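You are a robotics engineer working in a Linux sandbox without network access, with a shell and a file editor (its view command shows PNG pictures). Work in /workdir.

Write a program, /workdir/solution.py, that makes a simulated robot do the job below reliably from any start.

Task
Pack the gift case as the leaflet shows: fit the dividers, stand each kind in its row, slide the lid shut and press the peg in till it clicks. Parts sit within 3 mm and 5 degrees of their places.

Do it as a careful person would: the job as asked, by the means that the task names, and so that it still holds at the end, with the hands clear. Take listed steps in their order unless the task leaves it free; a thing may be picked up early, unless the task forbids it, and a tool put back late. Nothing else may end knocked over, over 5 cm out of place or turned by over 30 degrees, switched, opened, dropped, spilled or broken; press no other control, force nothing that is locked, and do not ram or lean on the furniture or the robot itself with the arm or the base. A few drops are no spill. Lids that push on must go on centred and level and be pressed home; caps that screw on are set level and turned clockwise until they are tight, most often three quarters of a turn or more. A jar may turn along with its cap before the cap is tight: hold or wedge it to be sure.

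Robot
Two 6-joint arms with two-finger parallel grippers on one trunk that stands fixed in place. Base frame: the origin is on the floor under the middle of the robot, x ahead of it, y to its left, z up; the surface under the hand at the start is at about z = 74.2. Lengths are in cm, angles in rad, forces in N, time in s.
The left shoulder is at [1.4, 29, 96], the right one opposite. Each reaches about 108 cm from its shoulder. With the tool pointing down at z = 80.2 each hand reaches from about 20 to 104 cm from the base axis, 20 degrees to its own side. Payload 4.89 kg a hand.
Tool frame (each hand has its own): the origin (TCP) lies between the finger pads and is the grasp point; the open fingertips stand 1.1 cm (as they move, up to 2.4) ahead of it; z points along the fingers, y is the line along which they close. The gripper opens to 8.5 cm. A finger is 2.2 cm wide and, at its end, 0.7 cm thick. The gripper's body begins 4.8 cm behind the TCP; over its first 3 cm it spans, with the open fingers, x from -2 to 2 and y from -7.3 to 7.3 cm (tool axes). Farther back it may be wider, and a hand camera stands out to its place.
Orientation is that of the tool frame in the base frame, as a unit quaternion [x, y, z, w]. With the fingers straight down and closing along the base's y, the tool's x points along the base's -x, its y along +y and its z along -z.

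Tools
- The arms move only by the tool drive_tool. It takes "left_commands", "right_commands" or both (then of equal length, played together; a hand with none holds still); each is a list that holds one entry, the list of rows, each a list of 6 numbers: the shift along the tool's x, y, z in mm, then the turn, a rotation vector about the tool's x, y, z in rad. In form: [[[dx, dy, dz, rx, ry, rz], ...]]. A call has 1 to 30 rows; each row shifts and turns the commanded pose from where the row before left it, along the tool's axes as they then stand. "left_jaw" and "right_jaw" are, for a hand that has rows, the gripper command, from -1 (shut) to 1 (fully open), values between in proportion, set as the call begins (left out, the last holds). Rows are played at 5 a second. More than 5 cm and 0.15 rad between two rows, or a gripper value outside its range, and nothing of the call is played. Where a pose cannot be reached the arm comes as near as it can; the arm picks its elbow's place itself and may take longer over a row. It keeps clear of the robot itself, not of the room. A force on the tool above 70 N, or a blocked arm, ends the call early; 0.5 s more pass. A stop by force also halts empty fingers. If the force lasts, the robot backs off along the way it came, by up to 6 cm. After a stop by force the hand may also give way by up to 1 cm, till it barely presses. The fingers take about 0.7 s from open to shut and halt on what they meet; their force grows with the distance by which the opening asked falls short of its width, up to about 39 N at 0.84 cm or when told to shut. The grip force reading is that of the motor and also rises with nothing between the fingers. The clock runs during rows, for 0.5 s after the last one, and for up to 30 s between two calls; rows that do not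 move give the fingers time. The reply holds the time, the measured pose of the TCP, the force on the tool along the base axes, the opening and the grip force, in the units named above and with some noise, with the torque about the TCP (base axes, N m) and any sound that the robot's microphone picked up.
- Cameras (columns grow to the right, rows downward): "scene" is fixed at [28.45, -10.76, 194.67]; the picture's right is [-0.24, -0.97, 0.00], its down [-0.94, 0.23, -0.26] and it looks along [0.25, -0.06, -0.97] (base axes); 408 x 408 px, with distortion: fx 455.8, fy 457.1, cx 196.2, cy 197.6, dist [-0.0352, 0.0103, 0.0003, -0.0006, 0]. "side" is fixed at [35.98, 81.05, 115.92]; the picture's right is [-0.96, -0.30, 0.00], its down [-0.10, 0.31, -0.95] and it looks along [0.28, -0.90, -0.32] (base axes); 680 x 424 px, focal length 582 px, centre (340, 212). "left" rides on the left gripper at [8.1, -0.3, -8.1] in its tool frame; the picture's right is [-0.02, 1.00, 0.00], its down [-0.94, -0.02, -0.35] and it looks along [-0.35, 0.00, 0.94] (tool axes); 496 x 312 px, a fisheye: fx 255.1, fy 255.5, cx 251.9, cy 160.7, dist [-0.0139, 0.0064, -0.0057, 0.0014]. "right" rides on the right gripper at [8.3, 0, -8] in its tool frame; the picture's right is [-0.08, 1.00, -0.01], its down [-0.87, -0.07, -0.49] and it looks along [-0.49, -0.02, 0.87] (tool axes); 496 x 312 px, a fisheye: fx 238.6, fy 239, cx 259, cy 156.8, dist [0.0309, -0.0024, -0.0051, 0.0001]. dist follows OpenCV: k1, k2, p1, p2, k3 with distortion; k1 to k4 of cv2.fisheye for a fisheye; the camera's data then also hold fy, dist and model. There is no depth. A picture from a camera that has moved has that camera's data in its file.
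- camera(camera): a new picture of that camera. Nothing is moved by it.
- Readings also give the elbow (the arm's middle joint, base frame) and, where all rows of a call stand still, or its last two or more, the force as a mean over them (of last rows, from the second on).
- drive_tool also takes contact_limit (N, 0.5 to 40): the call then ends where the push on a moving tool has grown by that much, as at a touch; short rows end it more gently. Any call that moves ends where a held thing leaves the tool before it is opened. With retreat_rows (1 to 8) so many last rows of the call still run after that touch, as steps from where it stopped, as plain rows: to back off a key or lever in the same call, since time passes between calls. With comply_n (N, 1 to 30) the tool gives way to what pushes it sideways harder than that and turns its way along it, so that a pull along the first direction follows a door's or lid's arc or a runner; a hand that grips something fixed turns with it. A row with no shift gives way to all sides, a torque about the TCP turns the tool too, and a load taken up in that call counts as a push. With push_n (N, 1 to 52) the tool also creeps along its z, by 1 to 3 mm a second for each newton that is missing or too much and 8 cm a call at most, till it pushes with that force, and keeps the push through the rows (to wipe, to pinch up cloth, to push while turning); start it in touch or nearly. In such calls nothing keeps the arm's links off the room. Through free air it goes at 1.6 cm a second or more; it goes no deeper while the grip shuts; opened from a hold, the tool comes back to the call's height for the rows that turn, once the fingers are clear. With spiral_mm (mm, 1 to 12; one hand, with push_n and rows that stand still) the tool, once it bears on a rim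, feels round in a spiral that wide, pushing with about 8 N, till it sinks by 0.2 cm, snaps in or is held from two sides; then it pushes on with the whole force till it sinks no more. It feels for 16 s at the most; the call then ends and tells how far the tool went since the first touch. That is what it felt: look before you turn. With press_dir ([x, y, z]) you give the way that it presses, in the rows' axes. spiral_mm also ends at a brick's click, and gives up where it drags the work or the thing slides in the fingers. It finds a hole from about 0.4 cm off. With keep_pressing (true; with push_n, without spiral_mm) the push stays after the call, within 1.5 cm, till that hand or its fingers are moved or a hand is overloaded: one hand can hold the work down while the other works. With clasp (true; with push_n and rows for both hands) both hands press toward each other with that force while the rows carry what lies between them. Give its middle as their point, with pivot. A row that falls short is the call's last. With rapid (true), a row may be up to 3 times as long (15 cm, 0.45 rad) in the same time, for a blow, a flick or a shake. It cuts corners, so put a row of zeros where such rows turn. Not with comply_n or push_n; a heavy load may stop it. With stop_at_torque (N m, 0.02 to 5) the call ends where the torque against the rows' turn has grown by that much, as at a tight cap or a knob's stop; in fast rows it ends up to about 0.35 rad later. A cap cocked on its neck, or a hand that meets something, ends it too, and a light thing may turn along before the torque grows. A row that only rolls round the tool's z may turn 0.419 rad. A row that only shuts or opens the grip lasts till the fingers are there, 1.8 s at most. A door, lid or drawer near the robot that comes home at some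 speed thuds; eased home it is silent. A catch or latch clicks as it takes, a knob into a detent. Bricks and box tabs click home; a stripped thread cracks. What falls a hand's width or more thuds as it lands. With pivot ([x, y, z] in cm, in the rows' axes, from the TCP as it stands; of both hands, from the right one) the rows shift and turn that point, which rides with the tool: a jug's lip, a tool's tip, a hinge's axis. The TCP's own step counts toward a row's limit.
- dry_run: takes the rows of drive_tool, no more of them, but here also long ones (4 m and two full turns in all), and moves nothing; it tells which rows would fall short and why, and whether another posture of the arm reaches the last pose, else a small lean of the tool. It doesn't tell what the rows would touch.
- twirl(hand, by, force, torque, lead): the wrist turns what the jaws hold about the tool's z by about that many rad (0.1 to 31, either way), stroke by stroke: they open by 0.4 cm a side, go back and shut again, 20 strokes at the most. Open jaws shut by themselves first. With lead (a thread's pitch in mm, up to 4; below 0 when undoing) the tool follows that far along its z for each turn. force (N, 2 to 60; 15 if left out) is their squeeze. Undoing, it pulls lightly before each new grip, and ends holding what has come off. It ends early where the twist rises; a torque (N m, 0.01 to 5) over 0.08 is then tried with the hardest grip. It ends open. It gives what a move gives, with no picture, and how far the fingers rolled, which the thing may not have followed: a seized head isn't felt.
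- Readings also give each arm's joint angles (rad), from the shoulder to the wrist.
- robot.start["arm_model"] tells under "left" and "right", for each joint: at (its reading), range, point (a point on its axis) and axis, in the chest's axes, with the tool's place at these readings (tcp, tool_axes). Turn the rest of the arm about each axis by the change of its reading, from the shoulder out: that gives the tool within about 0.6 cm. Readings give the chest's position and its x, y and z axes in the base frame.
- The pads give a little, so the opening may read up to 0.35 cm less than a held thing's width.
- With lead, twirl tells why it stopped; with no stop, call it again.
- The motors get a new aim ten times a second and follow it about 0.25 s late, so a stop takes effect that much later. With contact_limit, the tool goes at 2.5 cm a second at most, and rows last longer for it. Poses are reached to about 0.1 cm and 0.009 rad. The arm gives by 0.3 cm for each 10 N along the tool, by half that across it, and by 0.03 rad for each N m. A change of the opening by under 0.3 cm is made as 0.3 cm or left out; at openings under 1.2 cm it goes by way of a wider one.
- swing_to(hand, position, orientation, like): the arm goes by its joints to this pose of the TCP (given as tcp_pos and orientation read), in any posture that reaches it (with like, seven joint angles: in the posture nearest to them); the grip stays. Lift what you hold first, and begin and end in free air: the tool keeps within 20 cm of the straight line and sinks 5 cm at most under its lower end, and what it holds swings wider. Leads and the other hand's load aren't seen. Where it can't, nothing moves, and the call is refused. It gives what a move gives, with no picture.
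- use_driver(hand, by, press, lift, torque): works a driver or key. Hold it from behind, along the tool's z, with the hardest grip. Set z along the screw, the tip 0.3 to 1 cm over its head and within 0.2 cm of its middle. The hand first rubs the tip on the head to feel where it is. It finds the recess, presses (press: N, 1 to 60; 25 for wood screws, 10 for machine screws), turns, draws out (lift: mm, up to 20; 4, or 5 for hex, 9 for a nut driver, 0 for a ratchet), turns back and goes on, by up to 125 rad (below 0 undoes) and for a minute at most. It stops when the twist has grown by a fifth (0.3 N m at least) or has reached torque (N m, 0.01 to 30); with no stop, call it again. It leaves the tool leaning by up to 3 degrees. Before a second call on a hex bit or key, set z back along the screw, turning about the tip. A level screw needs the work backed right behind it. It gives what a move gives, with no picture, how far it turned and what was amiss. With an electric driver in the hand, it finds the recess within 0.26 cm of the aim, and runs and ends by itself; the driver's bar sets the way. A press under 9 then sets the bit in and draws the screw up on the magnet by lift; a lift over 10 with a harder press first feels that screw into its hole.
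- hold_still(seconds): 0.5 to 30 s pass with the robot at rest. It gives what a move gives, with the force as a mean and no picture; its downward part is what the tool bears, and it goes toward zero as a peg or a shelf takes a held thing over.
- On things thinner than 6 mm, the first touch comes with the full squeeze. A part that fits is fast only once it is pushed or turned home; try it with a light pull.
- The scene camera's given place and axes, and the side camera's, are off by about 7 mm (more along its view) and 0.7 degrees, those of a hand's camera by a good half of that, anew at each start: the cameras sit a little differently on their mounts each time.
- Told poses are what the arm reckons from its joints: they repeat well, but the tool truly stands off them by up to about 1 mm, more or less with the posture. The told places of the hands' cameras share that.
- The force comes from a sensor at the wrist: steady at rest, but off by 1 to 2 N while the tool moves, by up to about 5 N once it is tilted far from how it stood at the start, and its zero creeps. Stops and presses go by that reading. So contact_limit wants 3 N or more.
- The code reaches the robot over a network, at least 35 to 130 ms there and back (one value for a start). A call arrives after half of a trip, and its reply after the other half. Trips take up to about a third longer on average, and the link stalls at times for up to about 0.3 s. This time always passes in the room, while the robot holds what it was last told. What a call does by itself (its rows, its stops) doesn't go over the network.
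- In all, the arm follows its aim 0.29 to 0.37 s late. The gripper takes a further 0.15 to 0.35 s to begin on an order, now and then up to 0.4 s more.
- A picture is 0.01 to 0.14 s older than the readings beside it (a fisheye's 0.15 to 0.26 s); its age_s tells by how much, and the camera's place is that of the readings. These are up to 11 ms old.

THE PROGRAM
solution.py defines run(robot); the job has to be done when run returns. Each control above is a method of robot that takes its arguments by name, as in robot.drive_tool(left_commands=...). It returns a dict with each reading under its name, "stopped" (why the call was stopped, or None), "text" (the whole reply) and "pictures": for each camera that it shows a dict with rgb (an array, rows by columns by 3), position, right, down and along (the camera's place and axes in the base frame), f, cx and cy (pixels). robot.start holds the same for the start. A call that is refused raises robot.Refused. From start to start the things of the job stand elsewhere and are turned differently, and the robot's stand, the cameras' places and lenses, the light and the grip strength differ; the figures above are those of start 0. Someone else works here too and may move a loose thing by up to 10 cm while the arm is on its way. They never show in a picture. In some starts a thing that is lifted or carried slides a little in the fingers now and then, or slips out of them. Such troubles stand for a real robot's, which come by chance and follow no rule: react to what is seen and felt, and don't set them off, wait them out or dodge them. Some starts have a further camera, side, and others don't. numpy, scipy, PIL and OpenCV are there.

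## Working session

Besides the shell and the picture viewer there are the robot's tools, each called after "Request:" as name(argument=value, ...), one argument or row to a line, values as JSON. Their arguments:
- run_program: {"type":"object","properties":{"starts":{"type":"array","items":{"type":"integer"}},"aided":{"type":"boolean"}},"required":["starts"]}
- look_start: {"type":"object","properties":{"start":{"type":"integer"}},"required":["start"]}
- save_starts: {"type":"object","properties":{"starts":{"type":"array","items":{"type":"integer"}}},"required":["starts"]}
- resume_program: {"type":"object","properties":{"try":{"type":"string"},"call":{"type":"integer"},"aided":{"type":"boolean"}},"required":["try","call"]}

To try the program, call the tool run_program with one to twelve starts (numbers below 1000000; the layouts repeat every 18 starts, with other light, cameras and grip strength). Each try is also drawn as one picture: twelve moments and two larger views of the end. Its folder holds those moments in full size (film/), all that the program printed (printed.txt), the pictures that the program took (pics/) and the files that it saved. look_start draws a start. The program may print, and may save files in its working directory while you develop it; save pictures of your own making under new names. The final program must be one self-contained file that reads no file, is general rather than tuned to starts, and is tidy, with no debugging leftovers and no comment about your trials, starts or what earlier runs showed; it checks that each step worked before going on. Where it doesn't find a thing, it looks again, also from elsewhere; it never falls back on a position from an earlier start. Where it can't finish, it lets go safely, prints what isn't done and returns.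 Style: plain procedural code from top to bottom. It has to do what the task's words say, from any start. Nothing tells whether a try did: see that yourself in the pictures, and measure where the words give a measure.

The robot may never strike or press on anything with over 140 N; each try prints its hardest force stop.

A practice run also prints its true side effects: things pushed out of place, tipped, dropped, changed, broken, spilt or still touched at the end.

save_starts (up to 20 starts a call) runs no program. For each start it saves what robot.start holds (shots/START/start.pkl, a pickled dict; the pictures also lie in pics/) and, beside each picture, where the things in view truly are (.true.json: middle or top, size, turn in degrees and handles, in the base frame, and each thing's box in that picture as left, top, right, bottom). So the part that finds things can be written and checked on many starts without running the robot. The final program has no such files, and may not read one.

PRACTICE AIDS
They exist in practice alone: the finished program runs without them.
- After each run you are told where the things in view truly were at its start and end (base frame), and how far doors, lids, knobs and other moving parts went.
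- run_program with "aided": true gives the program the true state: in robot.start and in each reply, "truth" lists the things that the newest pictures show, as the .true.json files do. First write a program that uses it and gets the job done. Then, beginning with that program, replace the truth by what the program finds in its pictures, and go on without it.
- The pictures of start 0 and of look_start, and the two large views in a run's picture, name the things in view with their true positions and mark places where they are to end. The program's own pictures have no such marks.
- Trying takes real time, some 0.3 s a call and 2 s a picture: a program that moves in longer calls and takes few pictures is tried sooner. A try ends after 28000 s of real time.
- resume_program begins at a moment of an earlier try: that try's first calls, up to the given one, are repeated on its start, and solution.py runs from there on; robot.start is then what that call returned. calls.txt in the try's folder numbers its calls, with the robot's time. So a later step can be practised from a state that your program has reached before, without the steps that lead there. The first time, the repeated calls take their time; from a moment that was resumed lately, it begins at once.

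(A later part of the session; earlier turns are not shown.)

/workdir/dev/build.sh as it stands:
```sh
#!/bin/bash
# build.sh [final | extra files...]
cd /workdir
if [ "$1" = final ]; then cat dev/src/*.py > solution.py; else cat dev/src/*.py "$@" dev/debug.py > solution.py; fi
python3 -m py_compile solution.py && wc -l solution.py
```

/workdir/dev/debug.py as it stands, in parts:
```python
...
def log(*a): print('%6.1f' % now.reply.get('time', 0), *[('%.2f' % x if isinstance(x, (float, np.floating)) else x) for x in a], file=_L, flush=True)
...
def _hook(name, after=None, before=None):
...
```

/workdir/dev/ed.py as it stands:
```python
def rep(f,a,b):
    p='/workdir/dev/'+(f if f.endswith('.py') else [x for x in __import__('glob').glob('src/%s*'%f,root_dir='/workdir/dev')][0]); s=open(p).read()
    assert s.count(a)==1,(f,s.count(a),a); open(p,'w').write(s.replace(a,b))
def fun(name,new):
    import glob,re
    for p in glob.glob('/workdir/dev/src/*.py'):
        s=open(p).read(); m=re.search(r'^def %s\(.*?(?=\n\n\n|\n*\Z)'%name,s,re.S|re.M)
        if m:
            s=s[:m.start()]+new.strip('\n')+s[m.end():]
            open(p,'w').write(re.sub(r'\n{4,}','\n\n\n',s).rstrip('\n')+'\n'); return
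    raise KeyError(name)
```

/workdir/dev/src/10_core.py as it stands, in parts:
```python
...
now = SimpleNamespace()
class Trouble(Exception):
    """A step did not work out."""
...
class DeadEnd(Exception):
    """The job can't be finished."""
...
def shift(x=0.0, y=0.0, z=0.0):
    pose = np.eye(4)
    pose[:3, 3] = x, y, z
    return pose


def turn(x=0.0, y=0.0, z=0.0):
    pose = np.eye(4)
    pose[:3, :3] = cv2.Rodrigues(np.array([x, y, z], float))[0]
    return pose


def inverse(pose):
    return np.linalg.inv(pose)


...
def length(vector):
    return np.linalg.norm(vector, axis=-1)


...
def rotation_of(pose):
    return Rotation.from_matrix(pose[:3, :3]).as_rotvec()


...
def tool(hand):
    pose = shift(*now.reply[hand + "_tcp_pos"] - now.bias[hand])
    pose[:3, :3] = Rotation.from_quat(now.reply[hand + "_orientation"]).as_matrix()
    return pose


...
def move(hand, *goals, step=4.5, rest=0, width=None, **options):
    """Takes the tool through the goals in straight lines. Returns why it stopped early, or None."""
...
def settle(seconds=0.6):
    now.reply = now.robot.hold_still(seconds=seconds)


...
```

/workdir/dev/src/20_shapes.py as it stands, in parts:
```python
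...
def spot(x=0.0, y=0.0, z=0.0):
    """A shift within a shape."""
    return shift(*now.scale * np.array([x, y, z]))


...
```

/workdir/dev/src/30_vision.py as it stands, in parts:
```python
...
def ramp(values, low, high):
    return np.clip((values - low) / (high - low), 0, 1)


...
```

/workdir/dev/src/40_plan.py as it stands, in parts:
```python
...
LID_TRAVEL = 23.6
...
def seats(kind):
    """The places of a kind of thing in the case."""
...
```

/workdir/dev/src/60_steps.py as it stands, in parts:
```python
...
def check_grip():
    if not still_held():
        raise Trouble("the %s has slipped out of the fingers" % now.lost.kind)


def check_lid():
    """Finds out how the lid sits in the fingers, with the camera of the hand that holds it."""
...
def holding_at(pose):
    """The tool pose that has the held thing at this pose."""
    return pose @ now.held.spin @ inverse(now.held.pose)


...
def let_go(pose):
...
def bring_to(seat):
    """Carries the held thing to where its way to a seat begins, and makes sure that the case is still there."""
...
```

```bash
cd /workdir && python3 - <<'E'
exec(open('/workdir/dev/ed.py').read())
fun('force','''
def force(hand):
    """The force on a tool and the torque about its TCP, as six numbers."""
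    return np.r_[now.reply.get(hand + "_mean force", now.reply[hand + "_wrist_force"]), now.reply[hand + "_torque"]]
''')
fun('slide_lid','''
def give_way(load, along):
    """Corrects where the held thing is thought to sit, so that the hand yields to a load across its way."""
    axes = tool(now.held.hand)[:3, :3]
    push, twist = (load[:3] - (load[:3] @ along) * along) @ axes, load[3:] @ axes
    if length(push) > 1 or length(twist) > 0.15:
        now.held.pose = inverse(shift(*push * [0.02, 0.02, 0.03]) @ turn(*0.03 * twist)) @ now.held.pose


def feed_lid(pose, lift):
    """Slides the lid from the mouth of the grooves to near their end. Returns whether it got there."""
    hand, outward = now.held.hand, pose[:3, 0]
    idle = force(hand)
    for x in (21.5, 19, 16, 13, 10, 7, 4, 1):
        for _ in range(1 if x > 21 else 4):
            # The push has to stay light, or the whole case would slide along.
            stopped = move(hand, holding_at(pose @ spot(x, 0, lift * ramp(x, 13, 21.5))), step=0.15 if x > 18 else 0.3, contact_limit=5.5)
            settle()
            check_grip()
            load = force(hand) - idle
            give_way(load, outward)
            if not stopped and load[:3] @ outward < 5:
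                break
            move(hand, shift(*0.4 * outward) @ now.aim[hand], step=0.3)
        else:
            return False
    return True


def slide_lid(seat):
    """Feeds the lid's nose into the grooves and slides it to the end stop; where it catches, it tries a little aside."""
    hand = now.held.hand
    bring_to(seat)
    pose = now.case.pose @ seat
    outward = pose[:3, 0]
    for aside, lift in [(0, 0), (0, 0.15), (-0.15, 0), (0.15, 0), (0, -0.15), (-0.3, 0.1), (0.3, 0.1), (0, 0.4), (0, -0.4)]:
        check_lid()
        mouth, in_fingers = holding_at(pose @ spot(LID_TRAVEL, aside, lift + 0.12)), now.held.pose
        if move(hand, mouth, step=0.5, rest=3, contact_limit=5):
            break
        if feed_lid(pose @ spot(0, aside), lift + 0.12):
            move(hand, holding_at(pose @ spot(-0.6, aside)), step=0.12, contact_limit=6)
            check_grip()
            return let_go(pose)
        move(hand, shift(*outward * ((mouth - now.aim[hand])[:3, 3] @ outward)) @ now.aim[hand], step=0.8)
        now.held.pose = in_fingers
    raise Trouble("the lid does not slide")
''')
E
cat >> dev/debug.py <<'E'
def _gw(load, along):
    P = now.case.pose; e = inverse(P @ seats('lid')[0]) @ tool(now.held.hand) @ _TR.get('lid', now.held.pose)
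    log('     feed', e[:3, 3], (rotation_of(e) * 57.3).round(1), 'F', (load[:3] @ P[:3, :3]).round(1), 'T', load[3:] @ P[:3, :3])
_hook('give_way', None, _gw)
_hook('feed_lid', lambda r, *a: log('  FED', r), lambda *a: _TR.update(lid=_TR.get('lid0', now.held.pose)))
E
cat > dev/x10.py <<'E'

# ---- practice only: feeds the lid in and out with small errors
def slide_lid(seat):
    hand = now.held.hand; bring_to(seat); check_lid(); p0 = _TR['lid0'] = now.held.pose; rg = np.random.default_rng(1)
    pose = now.case.pose @ seat; outward = pose[:3, 0]
    for aside, lift in [(0, 0), (0, 0), (.08, 0), (-.08, 0), (0, .1), (0, -.1), (.16, 0), (-.16, 0), (0, .2), (0, -.2), (0, 0)]:
        now.held.pose = p0; log('TRY', aside, lift)
        mouth = holding_at(pose @ spot(LID_TRAVEL, aside, lift + 0.12))
        move(hand, mouth, step=0.5, rest=3, contact_limit=5)
        feed_lid(pose @ spot(0, aside), lift + 0.12)
        move(hand, shift(*outward * ((mouth - now.aim[hand])[:3, 3] @ outward)) @ now.aim[hand], step=0.8)
    raise DeadEnd('test over')
def tidy_up(): pass
E
python3 dev/resume.py 032_start380:77 032_start389:74 031_start360:113; dev/build.sh dev/x_state.py dev/x10.py
```

```text
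032_start380 call 484
032_start389 call 450
031_start360 call 675
2239 solution.py
```

```bash
cd /workdir && grep -n "^def \|^class " dev/src/60_steps* dev/src/70_job* && cat dev/debug.py
```

```text
dev/src/60_steps.py:5:def lose(thing):
dev/src/60_steps.py:12:def plan_for(thing, goal, hands=HANDS):
dev/src/60_steps.py:19:def look_closely(hand, thing):
dev/src/60_steps.py:34:def short_of(grasp, distance):
dev/src/60_steps.py:40:def close_on(thing, plan):
dev/src/60_steps.py:59:def note_held(hand, thing, hold, spin, origin):
dev/src/60_steps.py:66:def fetch(thing, goal):
dev/src/60_steps.py:86:def still_held():
dev/src/60_steps.py:94:def check_grip():
dev/src/60_steps.py:99:def check_lid():
dev/src/60_steps.py:111:def meeting_place():
dev/src/60_steps.py:115:def inspect_load():
dev/src/60_steps.py:138:def holding_at(pose):
dev/src/60_steps.py:143:def can_place(goal):
dev/src/60_steps.py:153:def plan_hand_over(goal):
dev/src/60_steps.py:178:def hand_over(goal):
dev/src/60_steps.py:197:def lower(hand, goal):
dev/src/60_steps.py:204:def let_go(pose):
dev/src/60_steps.py:213:def set_down(place):
dev/src/60_steps.py:224:def put_aside():
dev/src/60_steps.py:231:def relay(thing, goal=None, keep_clear=()):
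dev/src/60_steps.py:246:def make_room(thing):
dev/src/60_steps.py:259:def slide_clear(thing):
dev/src/60_steps.py:284:def drag(thing, pose):
dev/src/60_steps.py:301:def bring_to(seat):
dev/src/60_steps.py:318:def press_on(hand, top, most):
dev/src/60_steps.py:336:def put_in(seat):
dev/src/60_steps.py:350:def give_way(load, along):
dev/src/60_steps.py:358:def feed_lid(pose, lift):
dev/src/60_steps.py:378:def slide_lid(seat):
dev/src/60_steps.py:398:def insert_peg(seat):
dev/src/70_job.py:5:def get_bearings():
dev/src/70_job.py:17:def arrange_case():
dev/src/70_job.py:33:def bring_rack(rack, kind, goal):
dev/src/70_job.py:44:def take_up(kind, goal):
dev/src/70_job.py:74:def get_good_hold(goal):
dev/src/70_job.py:86:def open_seats():
dev/src/70_job.py:92:def check_packing(newest):
dev/src/70_job.py:104:def lock(peg):
dev/src/70_job.py:115:def rise():
dev/src/70_job.py:121:def recover():
dev/src/70_job.py:139:def pack(kind, seat, regrip):
dev/src/70_job.py:156:def pack_all():
dev/src/70_job.py:174:def tidy_up():
dev/src/70_job.py:189:def run(robot):

# ======== development hooks (not part of the final program)
import pickle as _pk, time as _time, traceback as _tb
np.set_printoptions(precision=2, suppress=True, linewidth=170)
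_L = open('log.txt', 'w'); __import__('faulthandler').enable(_L); _PICS = []; _TR = {}
def log(*a): print('%6.1f' % now.reply.get('time', 0), *[('%.2f' % x if isinstance(x, (float, np.floating)) else x) for x in a], file=_L, flush=True)
def _state():
    return dict(scale=now.scale, table=now.table, camera_fix=dict(now.camera_fix), table_edges=getattr(now, 'table_edges', None), table_colour=now.table_colour, balance=dict(now.balance), wall=now.wall,
                things=[(t.kind, t.pose, t.packed, t.shape if t.kind not in SHAPES else None) for t in now.things], flags=[(t.astray, t.shape is FALLEN.get(t.kind)) for t in now.things], held=now.held and now.held.thing in now.things and (now.held.hand, now.held.thing.kind, now.held.pose, now.things.index(now.held.thing)), bias=dict(now.bias))
class _R:
    def __init__(s, r): s.r = r; s.start = r.start; s.Refused = r.Refused
    def __getattr__(s, n):
        def f(**k):
            r = getattr(s.r, n)(**k)
            if n == 'camera':
                P = dict(r['pictures'][k['camera']]); P.pop('rgb')
                P.update(cam=k['camera'], last={a: b for a, b in now.reply.items() if a not in ('pictures', 'text', 'truth')}, truth=r.get('truth'), state=_state())
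                _PICS.append(P); _TR['t'] = r.get('truth') or []
            else:
                if r.get('stopped'): log('   touch' if 'as much as was asked' in r['stopped'] else '   STOP ' + r['stopped'][:90], *[np.array(r[h + q]) for h in HANDS if h + '_commands' in k for q in ('_wrist_force', '_tcp_pos')])
                for key in r:
                    if 'sound' in key or 'heard' in key: log('   SOUND', key, r[key])
            return r
        return f
def _err(t, pose=None):
    pose = t.pose if pose is None else pose
    c = points_of(pose, t.shape.middle + [.312 * (t.kind == 'case'), 0, 0])[0]
    T = [u for u in _TR.get('t', []) if t.kind in u['name'].replace('sliding', '')]
    if not T: return 'at %s' % c
    u = min(T, key=lambda u: length(c - u['centre']))
    yaw = '' if t.kind in TURNED else ' yaw %.1f' % np.degrees(wrap(2 * (heading(pose) - np.radians(u['yaw']))) / 2)
    return 'err %s%s tilt %.1f/%s' % (c - u['centre'], yaw, np.degrees(tilt_of(pose)), u['tilt'])
def _hook(name, after=None, before=None):
    if name not in globals(): return
    f = globals()[name]
    def g(*a, **k):
        if before: before(*a, **k)
        r = f(*a, **k)
        if after: after(r, *a, **k)
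        return r
    globals()[name] = g
def _ti(s, *a): Exception.__init__(s, *a); log('!! TROUBLE', *a, '(pic %d)' % (len(_PICS) - 1))
Trouble.__init__ = _ti
_hook('calibrate', lambda r: log('calibrated', '%.4f' % now.scale, now.table, now.case.score, now.bias['left'], now.bias['right'], _err(now.case), *[now.camera_fix[h] * [1, 1, 1, 57, 57, 57] for h in HANDS]))
_hook('survey', lambda r, *a, **k: log('survey pic', len(_PICS) - 1, ' '.join('%s(%.0f,%.0f|%.1f)' % (t.kind[:4], *t.pose[:2, 3], t.score or t.shape.size) for t in now.things if not t.packed), 'missing', missing()))
_hook('look_into_rack', lambda r, k: log('  dividers pic', len(_PICS) - 1, *['%s %.2f %s' % (t.kind[0], t.score, _err(t)[:30]) for t in riders(k)]))
_hook('examine', lambda r, v, k, p, *a: log('  EXAMINE', k, p, 'pics', len(_PICS) - len(v), len(_PICS) - 1, 'score', r.score, 'at', apply(inverse(now.case.pose), middle_of(r)), _err(r)))
_hook('inspect_load', lambda r: log('  INSPECT pic', len(_PICS) - 1, now.held.thing.score, 'slid', (inverse(_TR['p']) @ now.held.pose)[:3, 3], rotation_of(inverse(_TR['p']) @ now.held.pose) * 57, _err(now.held.thing)), lambda: _TR.update(p=now.held.pose))
_hook('plan_hand_over', lambda r, g: log('  HAND OVER from', now.held.hand, r[0][:3, 3], r[0][:3, 2]))
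_hook('close_on', lambda r, t, p: log(' gripped', t.kind, p.hand, 'cost', p.cost, 'w', p.width, opening(p.hand), 'slack', p.wide - p.width, 'hold', p.hold[:3, 3], p.hold[:3, 2]))
_hook('locate', lambda r, v, t, *a, **k: t in now.things and (not t.packed or t.astray or not r or t.kind not in ROWS) and log('  locate', t.kind, v.camera, 'pic', len(_PICS) - 1, r, t.score, _err(t)))
_hook('locate_case', lambda r, v, *a, **k: log('  case', v.camera, 'pic', len(_PICS) - 1, now.case.score, _err(now.case)))
_hook('fetch', None, lambda t, *a, **k: log('FETCH', t.kind, t.pose[:2, 3]))
_hook('check_lid', lambda r: log('  load pic', len(_PICS) - 1, _err(now.held.thing)))
_hook('lower', lambda r, h, *a, **k: log('  lower', r, force(h)))
_run = run
def run(robot):
    t0 = _time.process_time()
    try: _run(_R(robot))
    except Exception: log(_tb.format_exc()); print(_tb.format_exc()[-100:])
    log('END cpu', _time.process_time() - t0, 'MB', __import__('resource').getrusage(0).ru_maxrss // 1024)
    _pk.dump(dict(pics=_PICS, state=_state(), start={k: v for k, v in robot.start.items() if k != 'pictures'}), open('pics.pkl', 'wb'))

_hook('check_packing', lambda r, t: log('PLACED', t.kind, min(miss_of(t, s) for s in seats(t.kind)), *['ASTRAY ' + u.kind for u in now.things if u.astray]))
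_hook('press_on', lambda r, h, *a: log('  pressed', r, now.clicks))
_hook('drag', None, lambda t, p: log('DRAG', t.kind, (p - t.pose)[:2, 3], np.degrees(wrap(heading(p) - heading(t.pose)))))
_hook('set_down', None, lambda p: log('SET DOWN', p[:2, 3]))
_hook('hunt', None, lambda k, p: log('HUNT', k, p))
_hook('bring_to', lambda r, s: log('  brought pic', len(_PICS) - 1, _err(now.held.thing)))
_hook('let_go', None, lambda p: now.held.thing.kind == 'peg' and log('  peg let go', (tool(now.held.hand) - holding_at(p))[:3, 3] @ now.case.pose[:3, :3]))
def _gw(load, along):
    P = now.case.pose; e = inverse(P @ seats('lid')[0]) @ tool(now.held.hand) @ _TR.get('lid', now.held.pose)
    log('     feed', e[:3, 3], (rotation_of(e) * 57.3).round(1), 'F', (load[:3] @ P[:3, :3]).round(1), 'T', load[3:] @ P[:3, :3])
_hook('give_way', None, _gw)
_hook('feed_lid', lambda r, *a: log('  FED', r), lambda *a: _TR.update(lid=_TR.get('lid0', now.held.pose)))
```

```bash
cd /workdir && cat dev/src/60_steps.py
```

```text
# ---------------------------------------------------------------- taking and putting

def lose(thing):
    """Forgets where a thing is; it will be hunted for."""
    if thing.kind in ORDER:
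        now.things.remove(thing)
        now.lost = thing


def plan_for(thing, goal, hands=HANDS):
    plan = best_plan(thing, goal, hands=hands)
    if plan is None:
        raise NoGrip("no hand can take the %s to its place" % thing.kind)
    return plan


def look_closely(hand, thing):
    """Measures a thing and the small things next to it from where the hand stands."""
    view, expected = take(hand), new_thing(thing.kind, thing.pose)
    for other in others(thing):
        middle = middle_of(other)
        if other.kind in ROWS and length(middle - middle_of(thing)) < 14 and visible(view, middle[None], others(other)):
            locate(view, other, 0.3 if other.packed else 1.2)
    if not locate(view, thing) or thing.kind != expected.kind:
        now.ruled_out.append(expected)
        if thing.astray:
            thing.kind = expected.kind
            lose(thing)
        raise Trouble("the %s is not where it was" % expected.kind)


def short_of(grasp, distance):
    """The tool pose from which a grasp is approached: above it, as far as the thing between the jaws allows."""
    across = grasp[:3, 1]
    return shift(*distance * unit([0, 0, 1] - across[2] * across)) @ grasp


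def close_on(thing, plan):
    """Goes down over a thing from just above it and shuts the fingers on it."""
    hand, grasp = plan.hand, thing.pose @ plan.hold
    if (move(hand, short_of(grasp, length((now.aim[hand] - grasp)[:3, 3])), contact_limit=6)
            or move(hand, grasp, step=0.35, contact_limit=5)):
        if length((tool(hand) - grasp)[:3, 3]) > 0.3:
            lose(thing)
            raise Trouble("the fingers ran into something at the %s" % thing.kind)
    tips = apply(plan.hold, grid([0], [-plan.width / 2, plan.width / 2], [tip_ahead(plan.width)]))
    if thing.kind in DIVIDER_END and plan.width > 1 and abs(tips[:, 1]).min() < 0.35:
        # To get hold of the thin edges, the fingertips feel for what the divider lies on.
        if move(hand, grasp @ shift(z=0.9), step=0.06, contact_limit=4):
            move(hand, now.aim[hand] @ shift(z=tip_ahead(opening(hand)) - tip_ahead(plan.width) - 0.03))
    if abs(set_opening(hand, 0) - plan.width) > (0.18 if thing.kind in DIVIDER_END else 0.4):
        set_opening(hand, plan.wide)
        lose(thing)
        raise Trouble("the fingers missed the %s" % thing.kind)


def note_held(hand, thing, hold, spin, origin):
    off = inverse(tool(hand)) @ thing.pose @ hold
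    pose = shift(off[0, 3], 0, off[2, 3]) @ turn(y=rotation_of(off)[1]) @ inverse(hold)
    now.held = SimpleNamespace(hand=hand, thing=thing, pose=pose, spin=spin, width=opening(hand), origin=origin)
    thing.packed = False


def fetch(thing, goal):
    """Picks a thing up in such a way that the hand can take it to the goal."""
    plan = plan_for(thing, goal)
    hand, grasp = plan.hand, thing.pose @ plan.hold
    park(OTHER[hand])
    travel(hand, within_reach(hand, at_height(grasp, max(now.table + 16, grasp[2, 3] + 6))), FULL_OPENING)
    look_closely(hand, thing)
    plan = plan_for(thing, goal, [hand])
    expected = thing.pose
    travel(hand, short_of(thing.pose @ plan.hold, APPROACH), plan.wide)
    look_closely(hand, thing)
    if length(rotation_of(inverse(expected) @ thing.pose)) > 0.3:
        raise Trouble("the %s has turned" % thing.kind)
    close_on(thing, plan)
    note_held(hand, thing, plan.hold, plan.spin, thing.pose)
    if move(hand, *way_out(thing, thing.pose)[1:] @ plan.hold, step=1.2):
        settle()
    check_grip()


def still_held():
    held = now.held
    if held and opening(held.hand) < held.width - min(0.8, 0.5 * held.width):
        held.thing.pose, now.held = tool(held.hand) @ held.pose, None
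        lose(held.thing)
    return now.held is not None


def check_grip():
    if not still_held():
        raise Trouble("the %s has slipped out of the fingers" % now.lost.kind)


def check_lid():
    """Finds out how the lid sits in the fingers, with the camera of the hand that holds it."""
    view = take(now.held.hand)
    check_grip()
    lid, frame = now.held.thing, tool(now.held.hand)
    if match(view, lid, 1.2, frame, IN_FINGERS) + fit([view], lid, frame, IN_FINGERS) > 0.9:
        seen, before = inverse(frame) @ lid.pose, now.held.pose
        # A slight tilt can't be told from the picture's noise.
        tilted = length(rotation_of(inverse(before) @ seen)) > 0.016
        now.held.pose = seen if tilted else shift(*(seen - before)[:3, 3]) @ before


def meeting_place():
    return shift(56, 0, now.table + 35)


def inspect_load():
    """Finds out how the held thing sits in the fingers: it is held up for the other hand to look at."""
    held, views = now.held, []
    thing, helper = held.thing, OTHER[held.hand]
    park(helper)
    travel(held.hand, meeting_place() @ FINGERS_DOWN)
    thing.pose, thing.shape, side = tool(held.hand) @ held.pose, FALLEN[thing.kind], SIDE[helper]
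    for yaw in (-0.35, 0, 0.35):
        stand = shift(*middle_of(thing)) @ turn(z=yaw) @ shift(0, 14 * side, 14)
        move(helper, stand @ turn(x=-0.5 * side) @ turn(z=-side * np.pi / 2) @ FINGERS_DOWN, width=FULL_OPENING)
        views.append(take(helper))
    check_grip()
    frame, trials = tool(held.hand), []
    axes = IN_FINGERS + (3,) * (thing.kind in DIVIDER_END and held.width > 1)
    for swung in np.linspace(-0.9, 0.9, 11):
        thing.pose = frame @ turn(y=swung) @ held.pose
        match(views[1], thing, 1.5, frame, IN_FINGERS)
        trials.append((fit(views, thing, frame, axes), thing.pose))
    thing.score, thing.pose = max(trials, key=lambda trial: trial[0])
    if thing.score > 0.4:
        held.pose = inverse(frame) @ thing.pose


def holding_at(pose):
    """The tool pose that has the held thing at this pose."""
    return pose @ now.held.spin @ inverse(now.held.pose)


def can_place(goal):
    """Whether the hand can take its load to a goal as it now holds it; if so, settles which way round it goes."""
    held = now.held
    spins = spins_of(held.thing.kind)
    costs = efforts(held.hand, held.thing, goal, (spins @ inverse(held.pose))[None], np.array([held.width]))[0]
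    if np.isfinite(costs).any():
        held.spin = spins[np.argmin(costs)]
    return np.isfinite(costs).any()


def plan_hand_over(goal):
    """The other hand's hold on the held divider, and the pose in which the divider is offered to it."""
    held, taker, plans = now.held, OTHER[now.held.hand], []
    holds, widths, awkward = holds_for(held.thing)
    # If the taker can't finish the job, it should at least leave the middle free for the next hand-over.
    costs = awkward + np.minimum(efforts(taker, held.thing, goal, holds, widths).min(1), 30 - abs(holds[:, 0, 0, 3]).clip(0, 8))
    fist = new_thing("fist", inverse(held.pose) / ([now.scale] * 3 + [1]), gripper_shape(round(held.width + 1.5, 1)))
    room = room_at(points_of(holds, gripper_shape(2.5).points / now.scale), [fist]).min(-1)
    offers = meeting_place() @ nudged(np.eye(4), np.eye(4), (3, 4, 5), now.chance.uniform(-np.pi, np.pi, (6000, 3))) @ held.pose

    def strain(hand, tools):
        arm, behind = posture(hand, tools), posture(hand, tools @ shift(z=-12))
        cost = 4 * ramp(SIDE[hand] * arm.wrist[:, 1], 17, 9) + (1 + tools[:, 2, 2]) ** 2 + 2 * ramp(abs(arm.roll), 2.2, 3.0)
        return np.where((np.minimum(arm.spare, behind.spare) > 2) & (SIDE[hand] * arm.wrist[:, 1] > 9) & (tools[:, 2, 2] < -0.2), cost, np.inf)

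    offering = strain(held.hand, offers @ inverse(held.pose))
    for grip, spin in np.argwhere((room > 1.2) & (widths < 1)[:, None]):
        both = offering + strain(taker, offers @ holds[grip, spin])
        plans.append((costs[grip] + 3 / room[grip, spin] + both.min(), holds[grip, spin], offers[np.argmin(both)]))
    cost, hold, offer = min(plans, key=lambda plan: plan[0], default=(np.inf, None, None))
    if np.isinf(cost):
        raise Trouble("the %s can't be handed over" % held.thing.kind)
    return hold, offer


def hand_over(goal):
    """Passes the held divider to the other hand."""
    held = now.held
    thing, giver, taker = held.thing, held.hand, OTHER[held.hand]
    thing.astray = True
    hold, offer = plan_hand_over(goal)
    park(taker)
    travel(giver, offer @ inverse(held.pose))
    check_grip()
    thing.pose = tool(giver) @ held.pose
    grasp = thing.pose @ hold
    stopped = move(taker, grasp @ shift(z=-12), width=2.5) or move(taker, grasp, step=0.4, contact_limit=5)
    if not stopped and abs(set_opening(taker, 0) - 0.3) < 0.18:
        note_held(taker, thing, hold, np.eye(4), held.origin)
    leaving = OTHER[now.held.hand]
    set_opening(leaving, opening(leaving) + 1.5)
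    move(leaving, now.aim[leaving] @ shift(z=-12), step=1.0)


def lower(hand, goal):
    """Goes down to the goal and a little past it, till the hand feels a touch. Returns how far above the goal it ends."""
    if not move(hand, shift(z=1.0) @ goal, step=0.35, contact_limit=7):
        move(hand, shift(z=-0.4) @ goal, step=0.12, contact_limit=4)
    return tool(hand)[2, 3] - goal[2, 3]


def let_go(pose):
    held, now.held = now.held, None
    thing = held.thing
    thing.pose, thing.packed, thing.astray = pose, in_case(pose), thing.kind in ROWS and tilt_of(pose) > 0.1
    thing.shape = (FALLEN if thing.astray else SEATED if thing.packed else SHAPES)[thing.kind]
    set_opening(held.hand, held.width + 0.5)
    move(held.hand, within_reach(held.hand, shift(z=6) @ now.aim[held.hand]), step=0.8)


def set_down(place):
    """Puts the held thing on the table or in the rack."""
    hand = now.held.hand
    park(OTHER[hand])
    travel(hand, shift(z=APPROACH) @ holding_at(place))
    check_grip()
    if lower(hand, holding_at(place)) > 2.5:
        raise Trouble("the place for the %s is taken" % now.held.thing.kind)
    let_go(place)


def put_aside():
    """Puts the held thing back where it lay, or else on a free place."""
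    thing, origin = now.held.thing, now.held.origin
    places = [origin] * (not thing.astray) + [*free_places(thing, lying=thing.kind in DIVIDER_END), *free_places(thing, lying=thing.kind in ROWS)]
    set_down(next((place for place in places if can_place(place)), origin))


def relay(thing, goal=None, keep_clear=()):
    """Moves a thing to a free place; given a goal, if possible to one from which a hand can easily take it there."""
    takers, givers = hands_at(thing, thing.pose), HANDS if goal is None else hands_at(thing, goal)
    stages = [(place, goal) for place in free_places(thing, keep_clear)]
    stages += [(place, None) for place in now.chance.permutation(free_places(thing, keep_clear, thing.astray)[:300])]
    options = ((onward is None, away.cost + there.cost, place) for place, onward in stages if takers and givers
               and (away := best_plan(thing, onward, place, givers)) and (there := best_plan(thing, place, hands=takers)))
    best = min(islice(options, 6), key=lambda option: option[:2], default=None)
    if best is None:
        lose(thing)
        raise Trouble("the %s can't be brought within reach" % thing.kind)
    fetch(thing, best[2])
    set_down(best[2])


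def make_room(thing):
    """Moves the nearest of the loose goods that keep the fingers from a thing. Returns whether there was one."""
    things = now.things
    gaps = {other: room_at(middle_of(other), [thing]) for other in others(thing) if other.kind in ROWS and not other.packed}
    near = [other for other, gap in gaps.items() if gap < 12 and hands_at(other, other.pose)]
    now.things = [other for other in things if other not in near]
    helps, now.things = near and hands_at(thing, thing.pose), things
    if helps:
        surroundings = shape([loft(*[circle(thing.shape.size + 8, z) for z in (0, 5)])])
        relay(min(near, key=gaps.get), keep_clear=[new_thing("clutter", shift(*middle_of(thing)[:2], now.table), surroundings)])
    return helps


def slide_clear(thing):
    """Slides a lying thing that the fingers can't get round into the open, with the shut fingertips on its top."""
    round_, around = thing.kind in TURNED, others(thing)
    top = shift(*points_of(thing.pose, [0, 0, 2.7])[0]) @ spot(z=max(TURNED[thing.kind])[0] if round_ else 0.15)
    presses = np.array([press for spin in spins_of("peg")[::3] for press, _, _ in pinches(top @ spin, 0, 0, (0, 0.25, 0.5))])
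    offsets = grid(np.arange(-18, 19, 1.5), np.arange(-18, 19, 1.5), [0])
    # Across its axis a round thing would only roll away from under the fingers.
    offsets = offsets[abs(unit(offsets) @ thing.pose[:3, 2]) >= 0.93 * round_]
    points = points_of(shift(z=0.3) @ thing.pose, thing.shape.points)
    for offset in offsets[np.argsort(length(offsets))]:
        room = room_at(points + np.linspace(0, 1, 12)[:, None, None] * offset, around).min(1)
        if room.min() < min(room[0], 0) - 0.1 or not hands_at(thing, shift(*offset - unit(offset)) @ thing.pose):
            continue
        for hand in HANDS:
            cost = presses[:, 2, 2] + sum(np.where(reaches(hand, poses), hand_crowding(hand, shift(z=0.2) @ poses, 0, around), np.inf)
                                          + 0.02 * abs(posture(hand, poses).roll) for poses in (presses, shift(*offset) @ presses))
            if np.isfinite(cost).any():
                press = presses[np.argmin(cost)]
                park(OTHER[hand])
                travel(hand, shift(z=2) @ press, 0)
                move(hand, shift(z=-0.6) @ press, step=0.1, contact_limit=4)
                move(hand, shift(z=-0.15) @ now.aim[hand], shift(*offset[:2], -0.15) @ now.aim[hand], step=0.3, contact_limit=15)
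                return move(hand, shift(z=APPROACH) @ now.aim[hand], step=0.8)


def drag(thing, pose):
    """Slides the case or the rack over the table, after taking loose goods out of its way."""
    track = [new_thing(thing.kind, stage) for stage in way_out(thing, pose)]
    for other in others(thing):
        if other.kind in TURNED and not other.packed and floor_room(other, other.pose, track[:-1]) < 0.8:
            relay(other, keep_clear=track)
    plan = plan_for(thing, pose)
    hand, way = plan.hand, way_out(thing, pose)[::-1] @ plan.hold
    park(OTHER[hand])
    travel(hand, shift(z=APPROACH + 2) @ way[0], plan.wide)
    close_on(thing, plan)
    move(hand, *way, step=0.4, contact_limit=30)
    note_moved(thing, at_height(upright(tool(hand) @ inverse(plan.hold)), now.table))
    set_opening(hand, plan.wide)
    move(hand, shift(z=APPROACH + 2) @ now.aim[hand], step=0.8)


def bring_to(seat):
    """Carries the held thing to where its way to a seat begins, and makes sure that the case is still there."""
    hand, thing = now.held.hand, now.held.thing
    for measured in (False, True):
        park(OTHER[hand])
        travel(hand, holding_at(way_out(thing, now.case.pose @ seat)[-1]))
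        check_grip()
        if measured:
            break
        stand_in = new_thing("case", now.case.pose)
        # The lid hides the case from the hand that carries it.
        score = fit([take("scene" if thing.kind == "lid" else hand)], stand_in, axes=STANDING)
        if score > 0.4 and length((stand_in.pose - now.case.pose)[:2, 3]) < 0.3:
            break
        look_into_case()


def press_on(hand, top, most):
    """Presses on a point with shut fingers, till a click or up to a force. Returns how far above the point they end."""
    poses = np.array([within_reach(hand, shift(*top) @ turn(z=yaw) @ FINGERS_DOWN @ shift(z=-tip_ahead(0)), top)
                      for yaw in np.arange(8) * np.pi / 4])
    cost = abs(posture(hand, poses).roll) + np.minimum(hand_crowding(hand, shift(z=1) @ poses, 0, now.things), 20)
    pose = poses[np.argmin(cost)]
    travel(hand, shift(z=2.5) @ pose, 0)
    move(hand, pose, step=0.1, contact_limit=4)
    for _ in range(25):
        last = now.clicks or tool(hand)[2, 3] < pose[2, 3] - 0.6
        move(hand, shift(z=-0.2) @ now.aim[hand], step=0.1, rest=3)
        if last or force(hand)[2] > most:
            break
    height = tool(hand)[2, 3] - pose[2, 3]
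    move(hand, shift(z=5) @ now.aim[hand], step=0.8)
    return height


def put_in(seat):
    """Stands the held divider or container on its seat in the case."""
    hand, kind = now.held.hand, now.held.thing.kind
    bring_to(seat)
    pose = now.case.pose @ seat
    height = lower(hand, holding_at(pose))
    check_grip()
    if height > 2.0:
        raise Trouble("the %s does not go down" % kind)
    let_go(pose)
    if kind in DIVIDER_END and height > 0.25:
        press_on(hand, points_of(pose, [0, 0, DIVIDER_TOP])[0], 12)


def give_way(load, along):
    """Corrects where the held thing is thought to sit, so that the hand yields to a load across its way."""
    axes = tool(now.held.hand)[:3, :3]
    push, twist = (load[:3] - (load[:3] @ along) * along) @ axes, load[3:] @ axes
    if length(push) > 1 or length(twist) > 0.15:
        now.held.pose = inverse(shift(*push * [0.02, 0.02, 0.03]) @ turn(*0.03 * twist)) @ now.held.pose


def feed_lid(pose, lift):
    """Slides the lid from the mouth of the grooves to near their end. Returns whether it got there."""
    hand, outward = now.held.hand, pose[:3, 0]
    idle = force(hand)
    for x in (21.5, 19, 16, 13, 10, 7, 4, 1):
        for _ in range(1 if x > 21 else 4):
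            # The push has to stay light, or the whole case would slide along.
            stopped = move(hand, holding_at(pose @ spot(x, 0, lift * ramp(x, 13, 21.5))), step=0.15 if x > 18 else 0.3, contact_limit=5.5)
            settle()
            check_grip()
            load = force(hand) - idle
            give_way(load, outward)
            if not stopped and load[:3] @ outward < 5:
                break
            move(hand, shift(*0.4 * outward) @ now.aim[hand], step=0.3)
        else:
            return False
    return True


def slide_lid(seat):
    """Feeds the lid's nose into the grooves and slides it to the end stop; where it catches, it tries a little aside."""
    hand = now.held.hand
    bring_to(seat)
    pose = now.case.pose @ seat
    outward = pose[:3, 0]
    for aside, lift in [(0, 0), (0, 0.15), (-0.15, 0), (0.15, 0), (0, -0.15), (-0.3, 0.1), (0.3, 0.1), (0, 0.4), (0, -0.4)]:
        check_lid()
        mouth, in_fingers = holding_at(pose @ spot(LID_TRAVEL, aside, lift + 0.12)), now.held.pose
        if move(hand, mouth, step=0.5, rest=3, contact_limit=5):
            break
        if feed_lid(pose @ spot(0, aside), lift + 0.12):
            move(hand, holding_at(pose @ spot(-0.6, aside)), step=0.12, contact_limit=6)
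            check_grip()
            return let_go(pose)
        move(hand, shift(*outward * ((mouth - now.aim[hand])[:3, 3] @ outward)) @ now.aim[hand], step=0.8)
        now.held.pose = in_fingers
    raise Trouble("the lid does not slide")


def insert_peg(seat):
    """Sets the peg in; if its tip lands beside the hole, it is lifted and tried a little aside."""
    hand = now.held.hand
    bring_to(seat)
    pose = now.case.pose @ seat
    for aside in [(0, 0, 0), *-circle(0.17, 0, 6), *-circle(0.34, 0, 12)]:
        goal = holding_at(pose @ shift(*aside))
        move(hand, at_height(now.aim[hand], goal[2, 3] + 2.2), shift(z=2.2) @ goal, step=0.3, rest=2)
        move(hand, shift(z=-0.2) @ goal, step=0.06, contact_limit=8)
        check_grip()
        if tool(hand)[2, 3] < goal[2, 3] + 0.3:
            return let_go(pose)
    raise Trouble("the peg does not find the hole")
```

Request:
resume_program(
  try="032_start380",
  call=484,
  aided=true,
)

```text
start 380: the program ran to its end; ended at 1128 s after 115 calls; force stops 0; side effects: yd case lid is still touched; picture: runs/035_start380/film.png
truly, at the start (base frame, cm): pine gift case middle [74.2, -7.0, 78.8], turned -90.0 degrees; long divider middle [76.2, 23.9, 76.3], turned 63.0 degrees; short divider middle [82.4, 20.8, 76.3], turned 63.0 degrees; long divider middle [79.3, 22.4, 76.3], turned 63.0 degrees; short divider middle [85.4, 19.2, 76.3], turned 63.0 degrees; small oil bottle middle [68.7, 23.7, 77.5], turned 39.0 degrees; small oil bottle middle [58.2, 27.2, 77.5], turned 169.0 degrees; small oil bottle middle [51.5, -20.1, 77.5], turned -19.0 degrees; small honey jar middle [54.9, -49.7, 77.2], turned -15.0 degrees; small honey jar middle [81.4, 38.9, 77.2],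 turned -136.0 degrees; small honey jar middle [51.5, -10.2, 77.2], turned 46.0 degrees; round paprika tin middle [64.4, 10.5, 77.2], turned -127.0 degrees; round paprika tin middle [57.9, 4.1, 77.2], turned -92.0 degrees; round paprika tin middle [47.0, -34.0, 77.2], turned -112.0 degrees; sliding lid middle [79.6, -39.8, 74.6], turned 51.0 degrees; red locking peg middle [61.5, -30.7, 74.1], turned 152.0 degrees
truly, at the end (base frame, cm): pine gift case middle [74.2, -7.0, 78.8], turned -90.0 degrees; long divider middle [77.5, -6.6, 76.5], turned 90.0 degrees; short divider middle [74.2, -3.0, 76.5], turned 1.0 degrees; long divider middle [71.0, -6.6, 76.5], turned 90.0 degrees; short divider middle [74.3, -10.1, 76.5], turned 0.0 degrees; small oil bottle middle [80.7, -6.6, 78.3], turned 24.0 degrees; small oil bottle middle [80.8, -13.8, 78.3], turned 89.0 degrees; small oil bottle middle [80.8, 0.5, 78.3], turned 11.0 degrees; small honey jar middle [74.4, -13.9, 78.0], turned 46.0 degrees; small honey jar middle [74.3, -6.5, 78.0], turned -135.0 degrees; small honey jar middle [74.2, 0.5, 78.0], turned -18.0 degrees; round paprika tin middle [67.7, -6.6, 78.0], turned -77.0 degrees; round paprika tin middle [67.7, -13.8, 78.0], turned -21.0 degrees; round paprika tin middle [67.7, 0.6, 78.0], turned -152.0 degrees; sliding lid middle [74.3, -31.1, 84.5], turned -90.0 degrees; red locking peg middle [61.5, -30.7, 74.1], turned 152.0 degrees
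Stopped: test over. Not done: lid, peg, locking.
```

```bash
cd /workdir && cat runs/035_start380/log.txt | cut -c1-150
```

```text
 913.7 FETCH lid [ 79.5  -39.61]
 924.9   locate lid right pic 0 True 3.76 err [ 0.04  0.11 -0.02] yaw -0.2 tilt 0.0/0
 932.4   locate lid right pic 1 True 3.89 err [ 0.05  0.15 -0.02] yaw -0.3 tilt 0.0/0
 937.8  gripped lid right cost 1.03 w 2.00 2.01 slack 2.40 hold [0.   0.   3.47] [ 0.  0. -1.]
 947.8   brought pic 2 err [-0.03 -0.19 -0.03] yaw -0.0 tilt 0.3/0
 949.1   load pic 3 err [-0.03 -0.07 -0.05] yaw 0.0 tilt 0.4/0
 949.1 TRY 0 0
 956.5      feed [21.47 -0.05  0.17] [-0.2  0.1  0. ] F [-0.1  0.6 -1.4] T [-0.2  -0.04 -0.08]
 961.8      feed [18.91  0.01  0.01] [-0.5  0.3  0. ] F [0.5 0.1 0.8] T [ 0.03  0.23 -0.03]
 965.6      feed [15.9  -0.04  0.03] [-0.5  0.4 -0.4] F [ 0.7 -0.  -1. ] T [ 0.07  0.09 -0.01]
 969.5      feed [12.87  0.03 -0.03] [-0.1  0.7 -0.1] F [-0.2  0.6  0.7] T [-0.22  0.01  0.06]
 973.4      feed [ 9.93  0.03 -0.01] [-0.6  0.5 -0.2] F [ 0.7 -0.3 -0.2] T [-0.08  0.17  0.04]
 977.3      feed [ 6.89  0.02 -0.03] [-0.6  0.9 -0.3] F [-0.2  0.2 -0.4] T [-0.03  0.01 -0.03]
 981.2      feed [ 3.91  0.02 -0.04] [-0.6  0.8 -0.1] F [ 0.2 -0.7  0.1] T [-0.02 -0.02  0.03]
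 985.0      feed [ 0.86 -0.01 -0.03] [-0.6  0.9 -0.3] F [ 0.2  0.8 -0.9] T [-0.13  0.07 -0.03]
 985.0   FED True
 991.5 TRY 0 0
 993.0    touch [-0.3 -2.1 -1.3] [ 74.34 -30.72  86.55]
 996.0      feed [23.12 -0.03  0.03] [ 0.1 -0.1  0. ] F [ 0.9 -1.3 -0.4] T [0.2  0.02 0.04]
 997.1   FED False
 998.0 TRY 0.08 0
 999.5    touch [ 0.4 -2.6 -1.4] [ 74.5  -30.71  86.63]
1002.6      feed [23.12  0.13  0.11] [ 0.1 -0.1  0. ] F [ 1.   0.5 -0.7] T [-0.01 -0.11  0.08]
1003.7   FED False
1004.6 TRY -0.08 0
1006.1    touch [ 0.4 -0.7 -0.7] [ 74.31 -30.63  86.72]
1009.2      feed [23.02 -0.09  0.18] [-0.2  0.2  0.2] F [-0.5 -0.2  0.2] T [ 0.09 -0.02  0.  ]
1010.3   FED False
1011.2 TRY 0 0.10
1017.4      feed [21.49 -0.03  0.18] [ 0.  -0.   0.2] F [ 0.9  0.6 -0.7] T [-0.16  0.   -0.03]
1022.7      feed [18.97  0.01  0.25] [-0.2 -0.  -0.1] F [ 0.5 -0.6 -1.7] T [0.22 0.02 0.02]
1026.9      feed [15.96 -0.03  0.08] [ 0.   0.3 -0.2] F [0.2 0.8 1.4] T [-0.26  0.16  0.01]
1030.7      feed [12.96 -0.01  0.01] [-0.3  0.3 -0.1] F [0.4 0.5 0.5] T [ 0.04  0.16 -0.02]
1034.6      feed [ 9.99 -0.01  0.02] [-0.4  0.5 -0.1] F [ 0.2 -0.7 -0.5] T [ 0.19 -0.02  0.02]
1038.7      feed [ 6.94 -0.03 -0.01] [ 0.2  0.7 -0.1] F [ 0.6 -0.1 -0.8] T [ 0.05  0.04 -0.03]
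1042.5      feed [3.94 0.   0.01] [ 0.3  0.8 -0.1] F [ 0.1  0.3 -0.1] T [0.02 0.04 0.  ]
1046.4      feed [ 0.91 -0.   -0.03] [ 0.3  0.8 -0.1] F [ 0.5  0.6 -0.4] T [-0.03  0.08  0.  ]
1046.4   FED True
1052.9 TRY 0 -0.10
1054.4    touch [ 0.6 -1.7 -0.6] [ 74.39 -30.67  86.57]
1057.6      feed [23.07  0.    0.03] [-0.1 -0.1  0. ] F [ 0.6  0.2 -0.2] T [-0.03  0.01  0.  ]
1058.7   FED False
1059.6 TRY 0.16 0
1061.1    touch [ 0.  -2.2 -1. ] [ 74.51 -30.68  86.6 ]
1064.2      feed [23.09  0.13  0.08] [-0.2 -0.2  0. ] F [ 0.8 -0.5 -0.7] T [ 0.11 -0.15  0.01]
1065.3   FED False
1066.2 TRY -0.16 0
1067.8    touch [ 0.4 -2.5 -1. ] [ 74.19 -30.67  86.67]
1071.1      feed [23.04 -0.17  0.17] [ 0.1  0.4 -0.1] F [ 0.1 -0.2 -0.3] T [ 0.15 -0.01  0.  ]
1072.2   FED False
1073.1 TRY 0 0.20
1079.5      feed [21.49  0.06  0.29] [ 0.  -0.   0.2] F [ 0.4  0.5 -1.2] T [-0.04  0.03  0.04]
1084.7      feed [18.93 -0.02  0.15] [0.1 0.  0.4] F [1.  0.4 0.2] T [-0.05  0.26  0.01]
1088.7      feed [15.92  0.03  0.07] [ 0.   0.6 -0.2] F [0.3 0.2 0.2] T [0.01 0.13 0.05]
1092.6      feed [12.9   0.03 -0.04] [ 0.   0.6 -0.2] F [0.  0.2 0.3] T [-0.04  0.1  -0.01]
1096.5      feed [9.86 0.03 0.04] [-0.2  0.9  0.2] F [ 0.5  0.  -0.8] T [-0.02  0.12 -0.01]
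1100.4      feed [ 6.89  0.   -0.01] [-0.1  1.   0.4] F [0.5 0.3 0.3] T [0.   0.14 0.  ]
1104.3      feed [ 3.92 -0.02 -0.03] [-0.5  0.4 -0.3] F [0.7 0.7 0.3] T [-0.06  0.16  0.01]
1108.1      feed [ 0.9   0.04 -0.  ] [-0.5  0.8  0.2] F [-0.1  0.1 -0. ] T [ 0.01  0.03 -0.07]
1108.1   FED True
1114.7 TRY 0 -0.20
1116.1    touch [-0.2 -2.2 -0.7] [ 74.41 -30.67  86.39]
1119.2      feed [23.08  0.05 -0.13] [ 0.  -0.2  0.1] F [0.9 0.2 0.3] T [ 0.04  0.05 -0.01]
1120.3   FED False
1121.2 TRY 0 0
1122.7    touch [ 0.2 -0.8  0. ] [ 74.38 -30.63  86.66]
1126.0      feed [23.06  0.02  0.16] [ 0.2  0.2 -0.3] F [ 0.4 -0.4  0.6] T [0.03 0.03 0.02]
1127.1   FED False
1128.0 END cpu 1.67 MB 147
```

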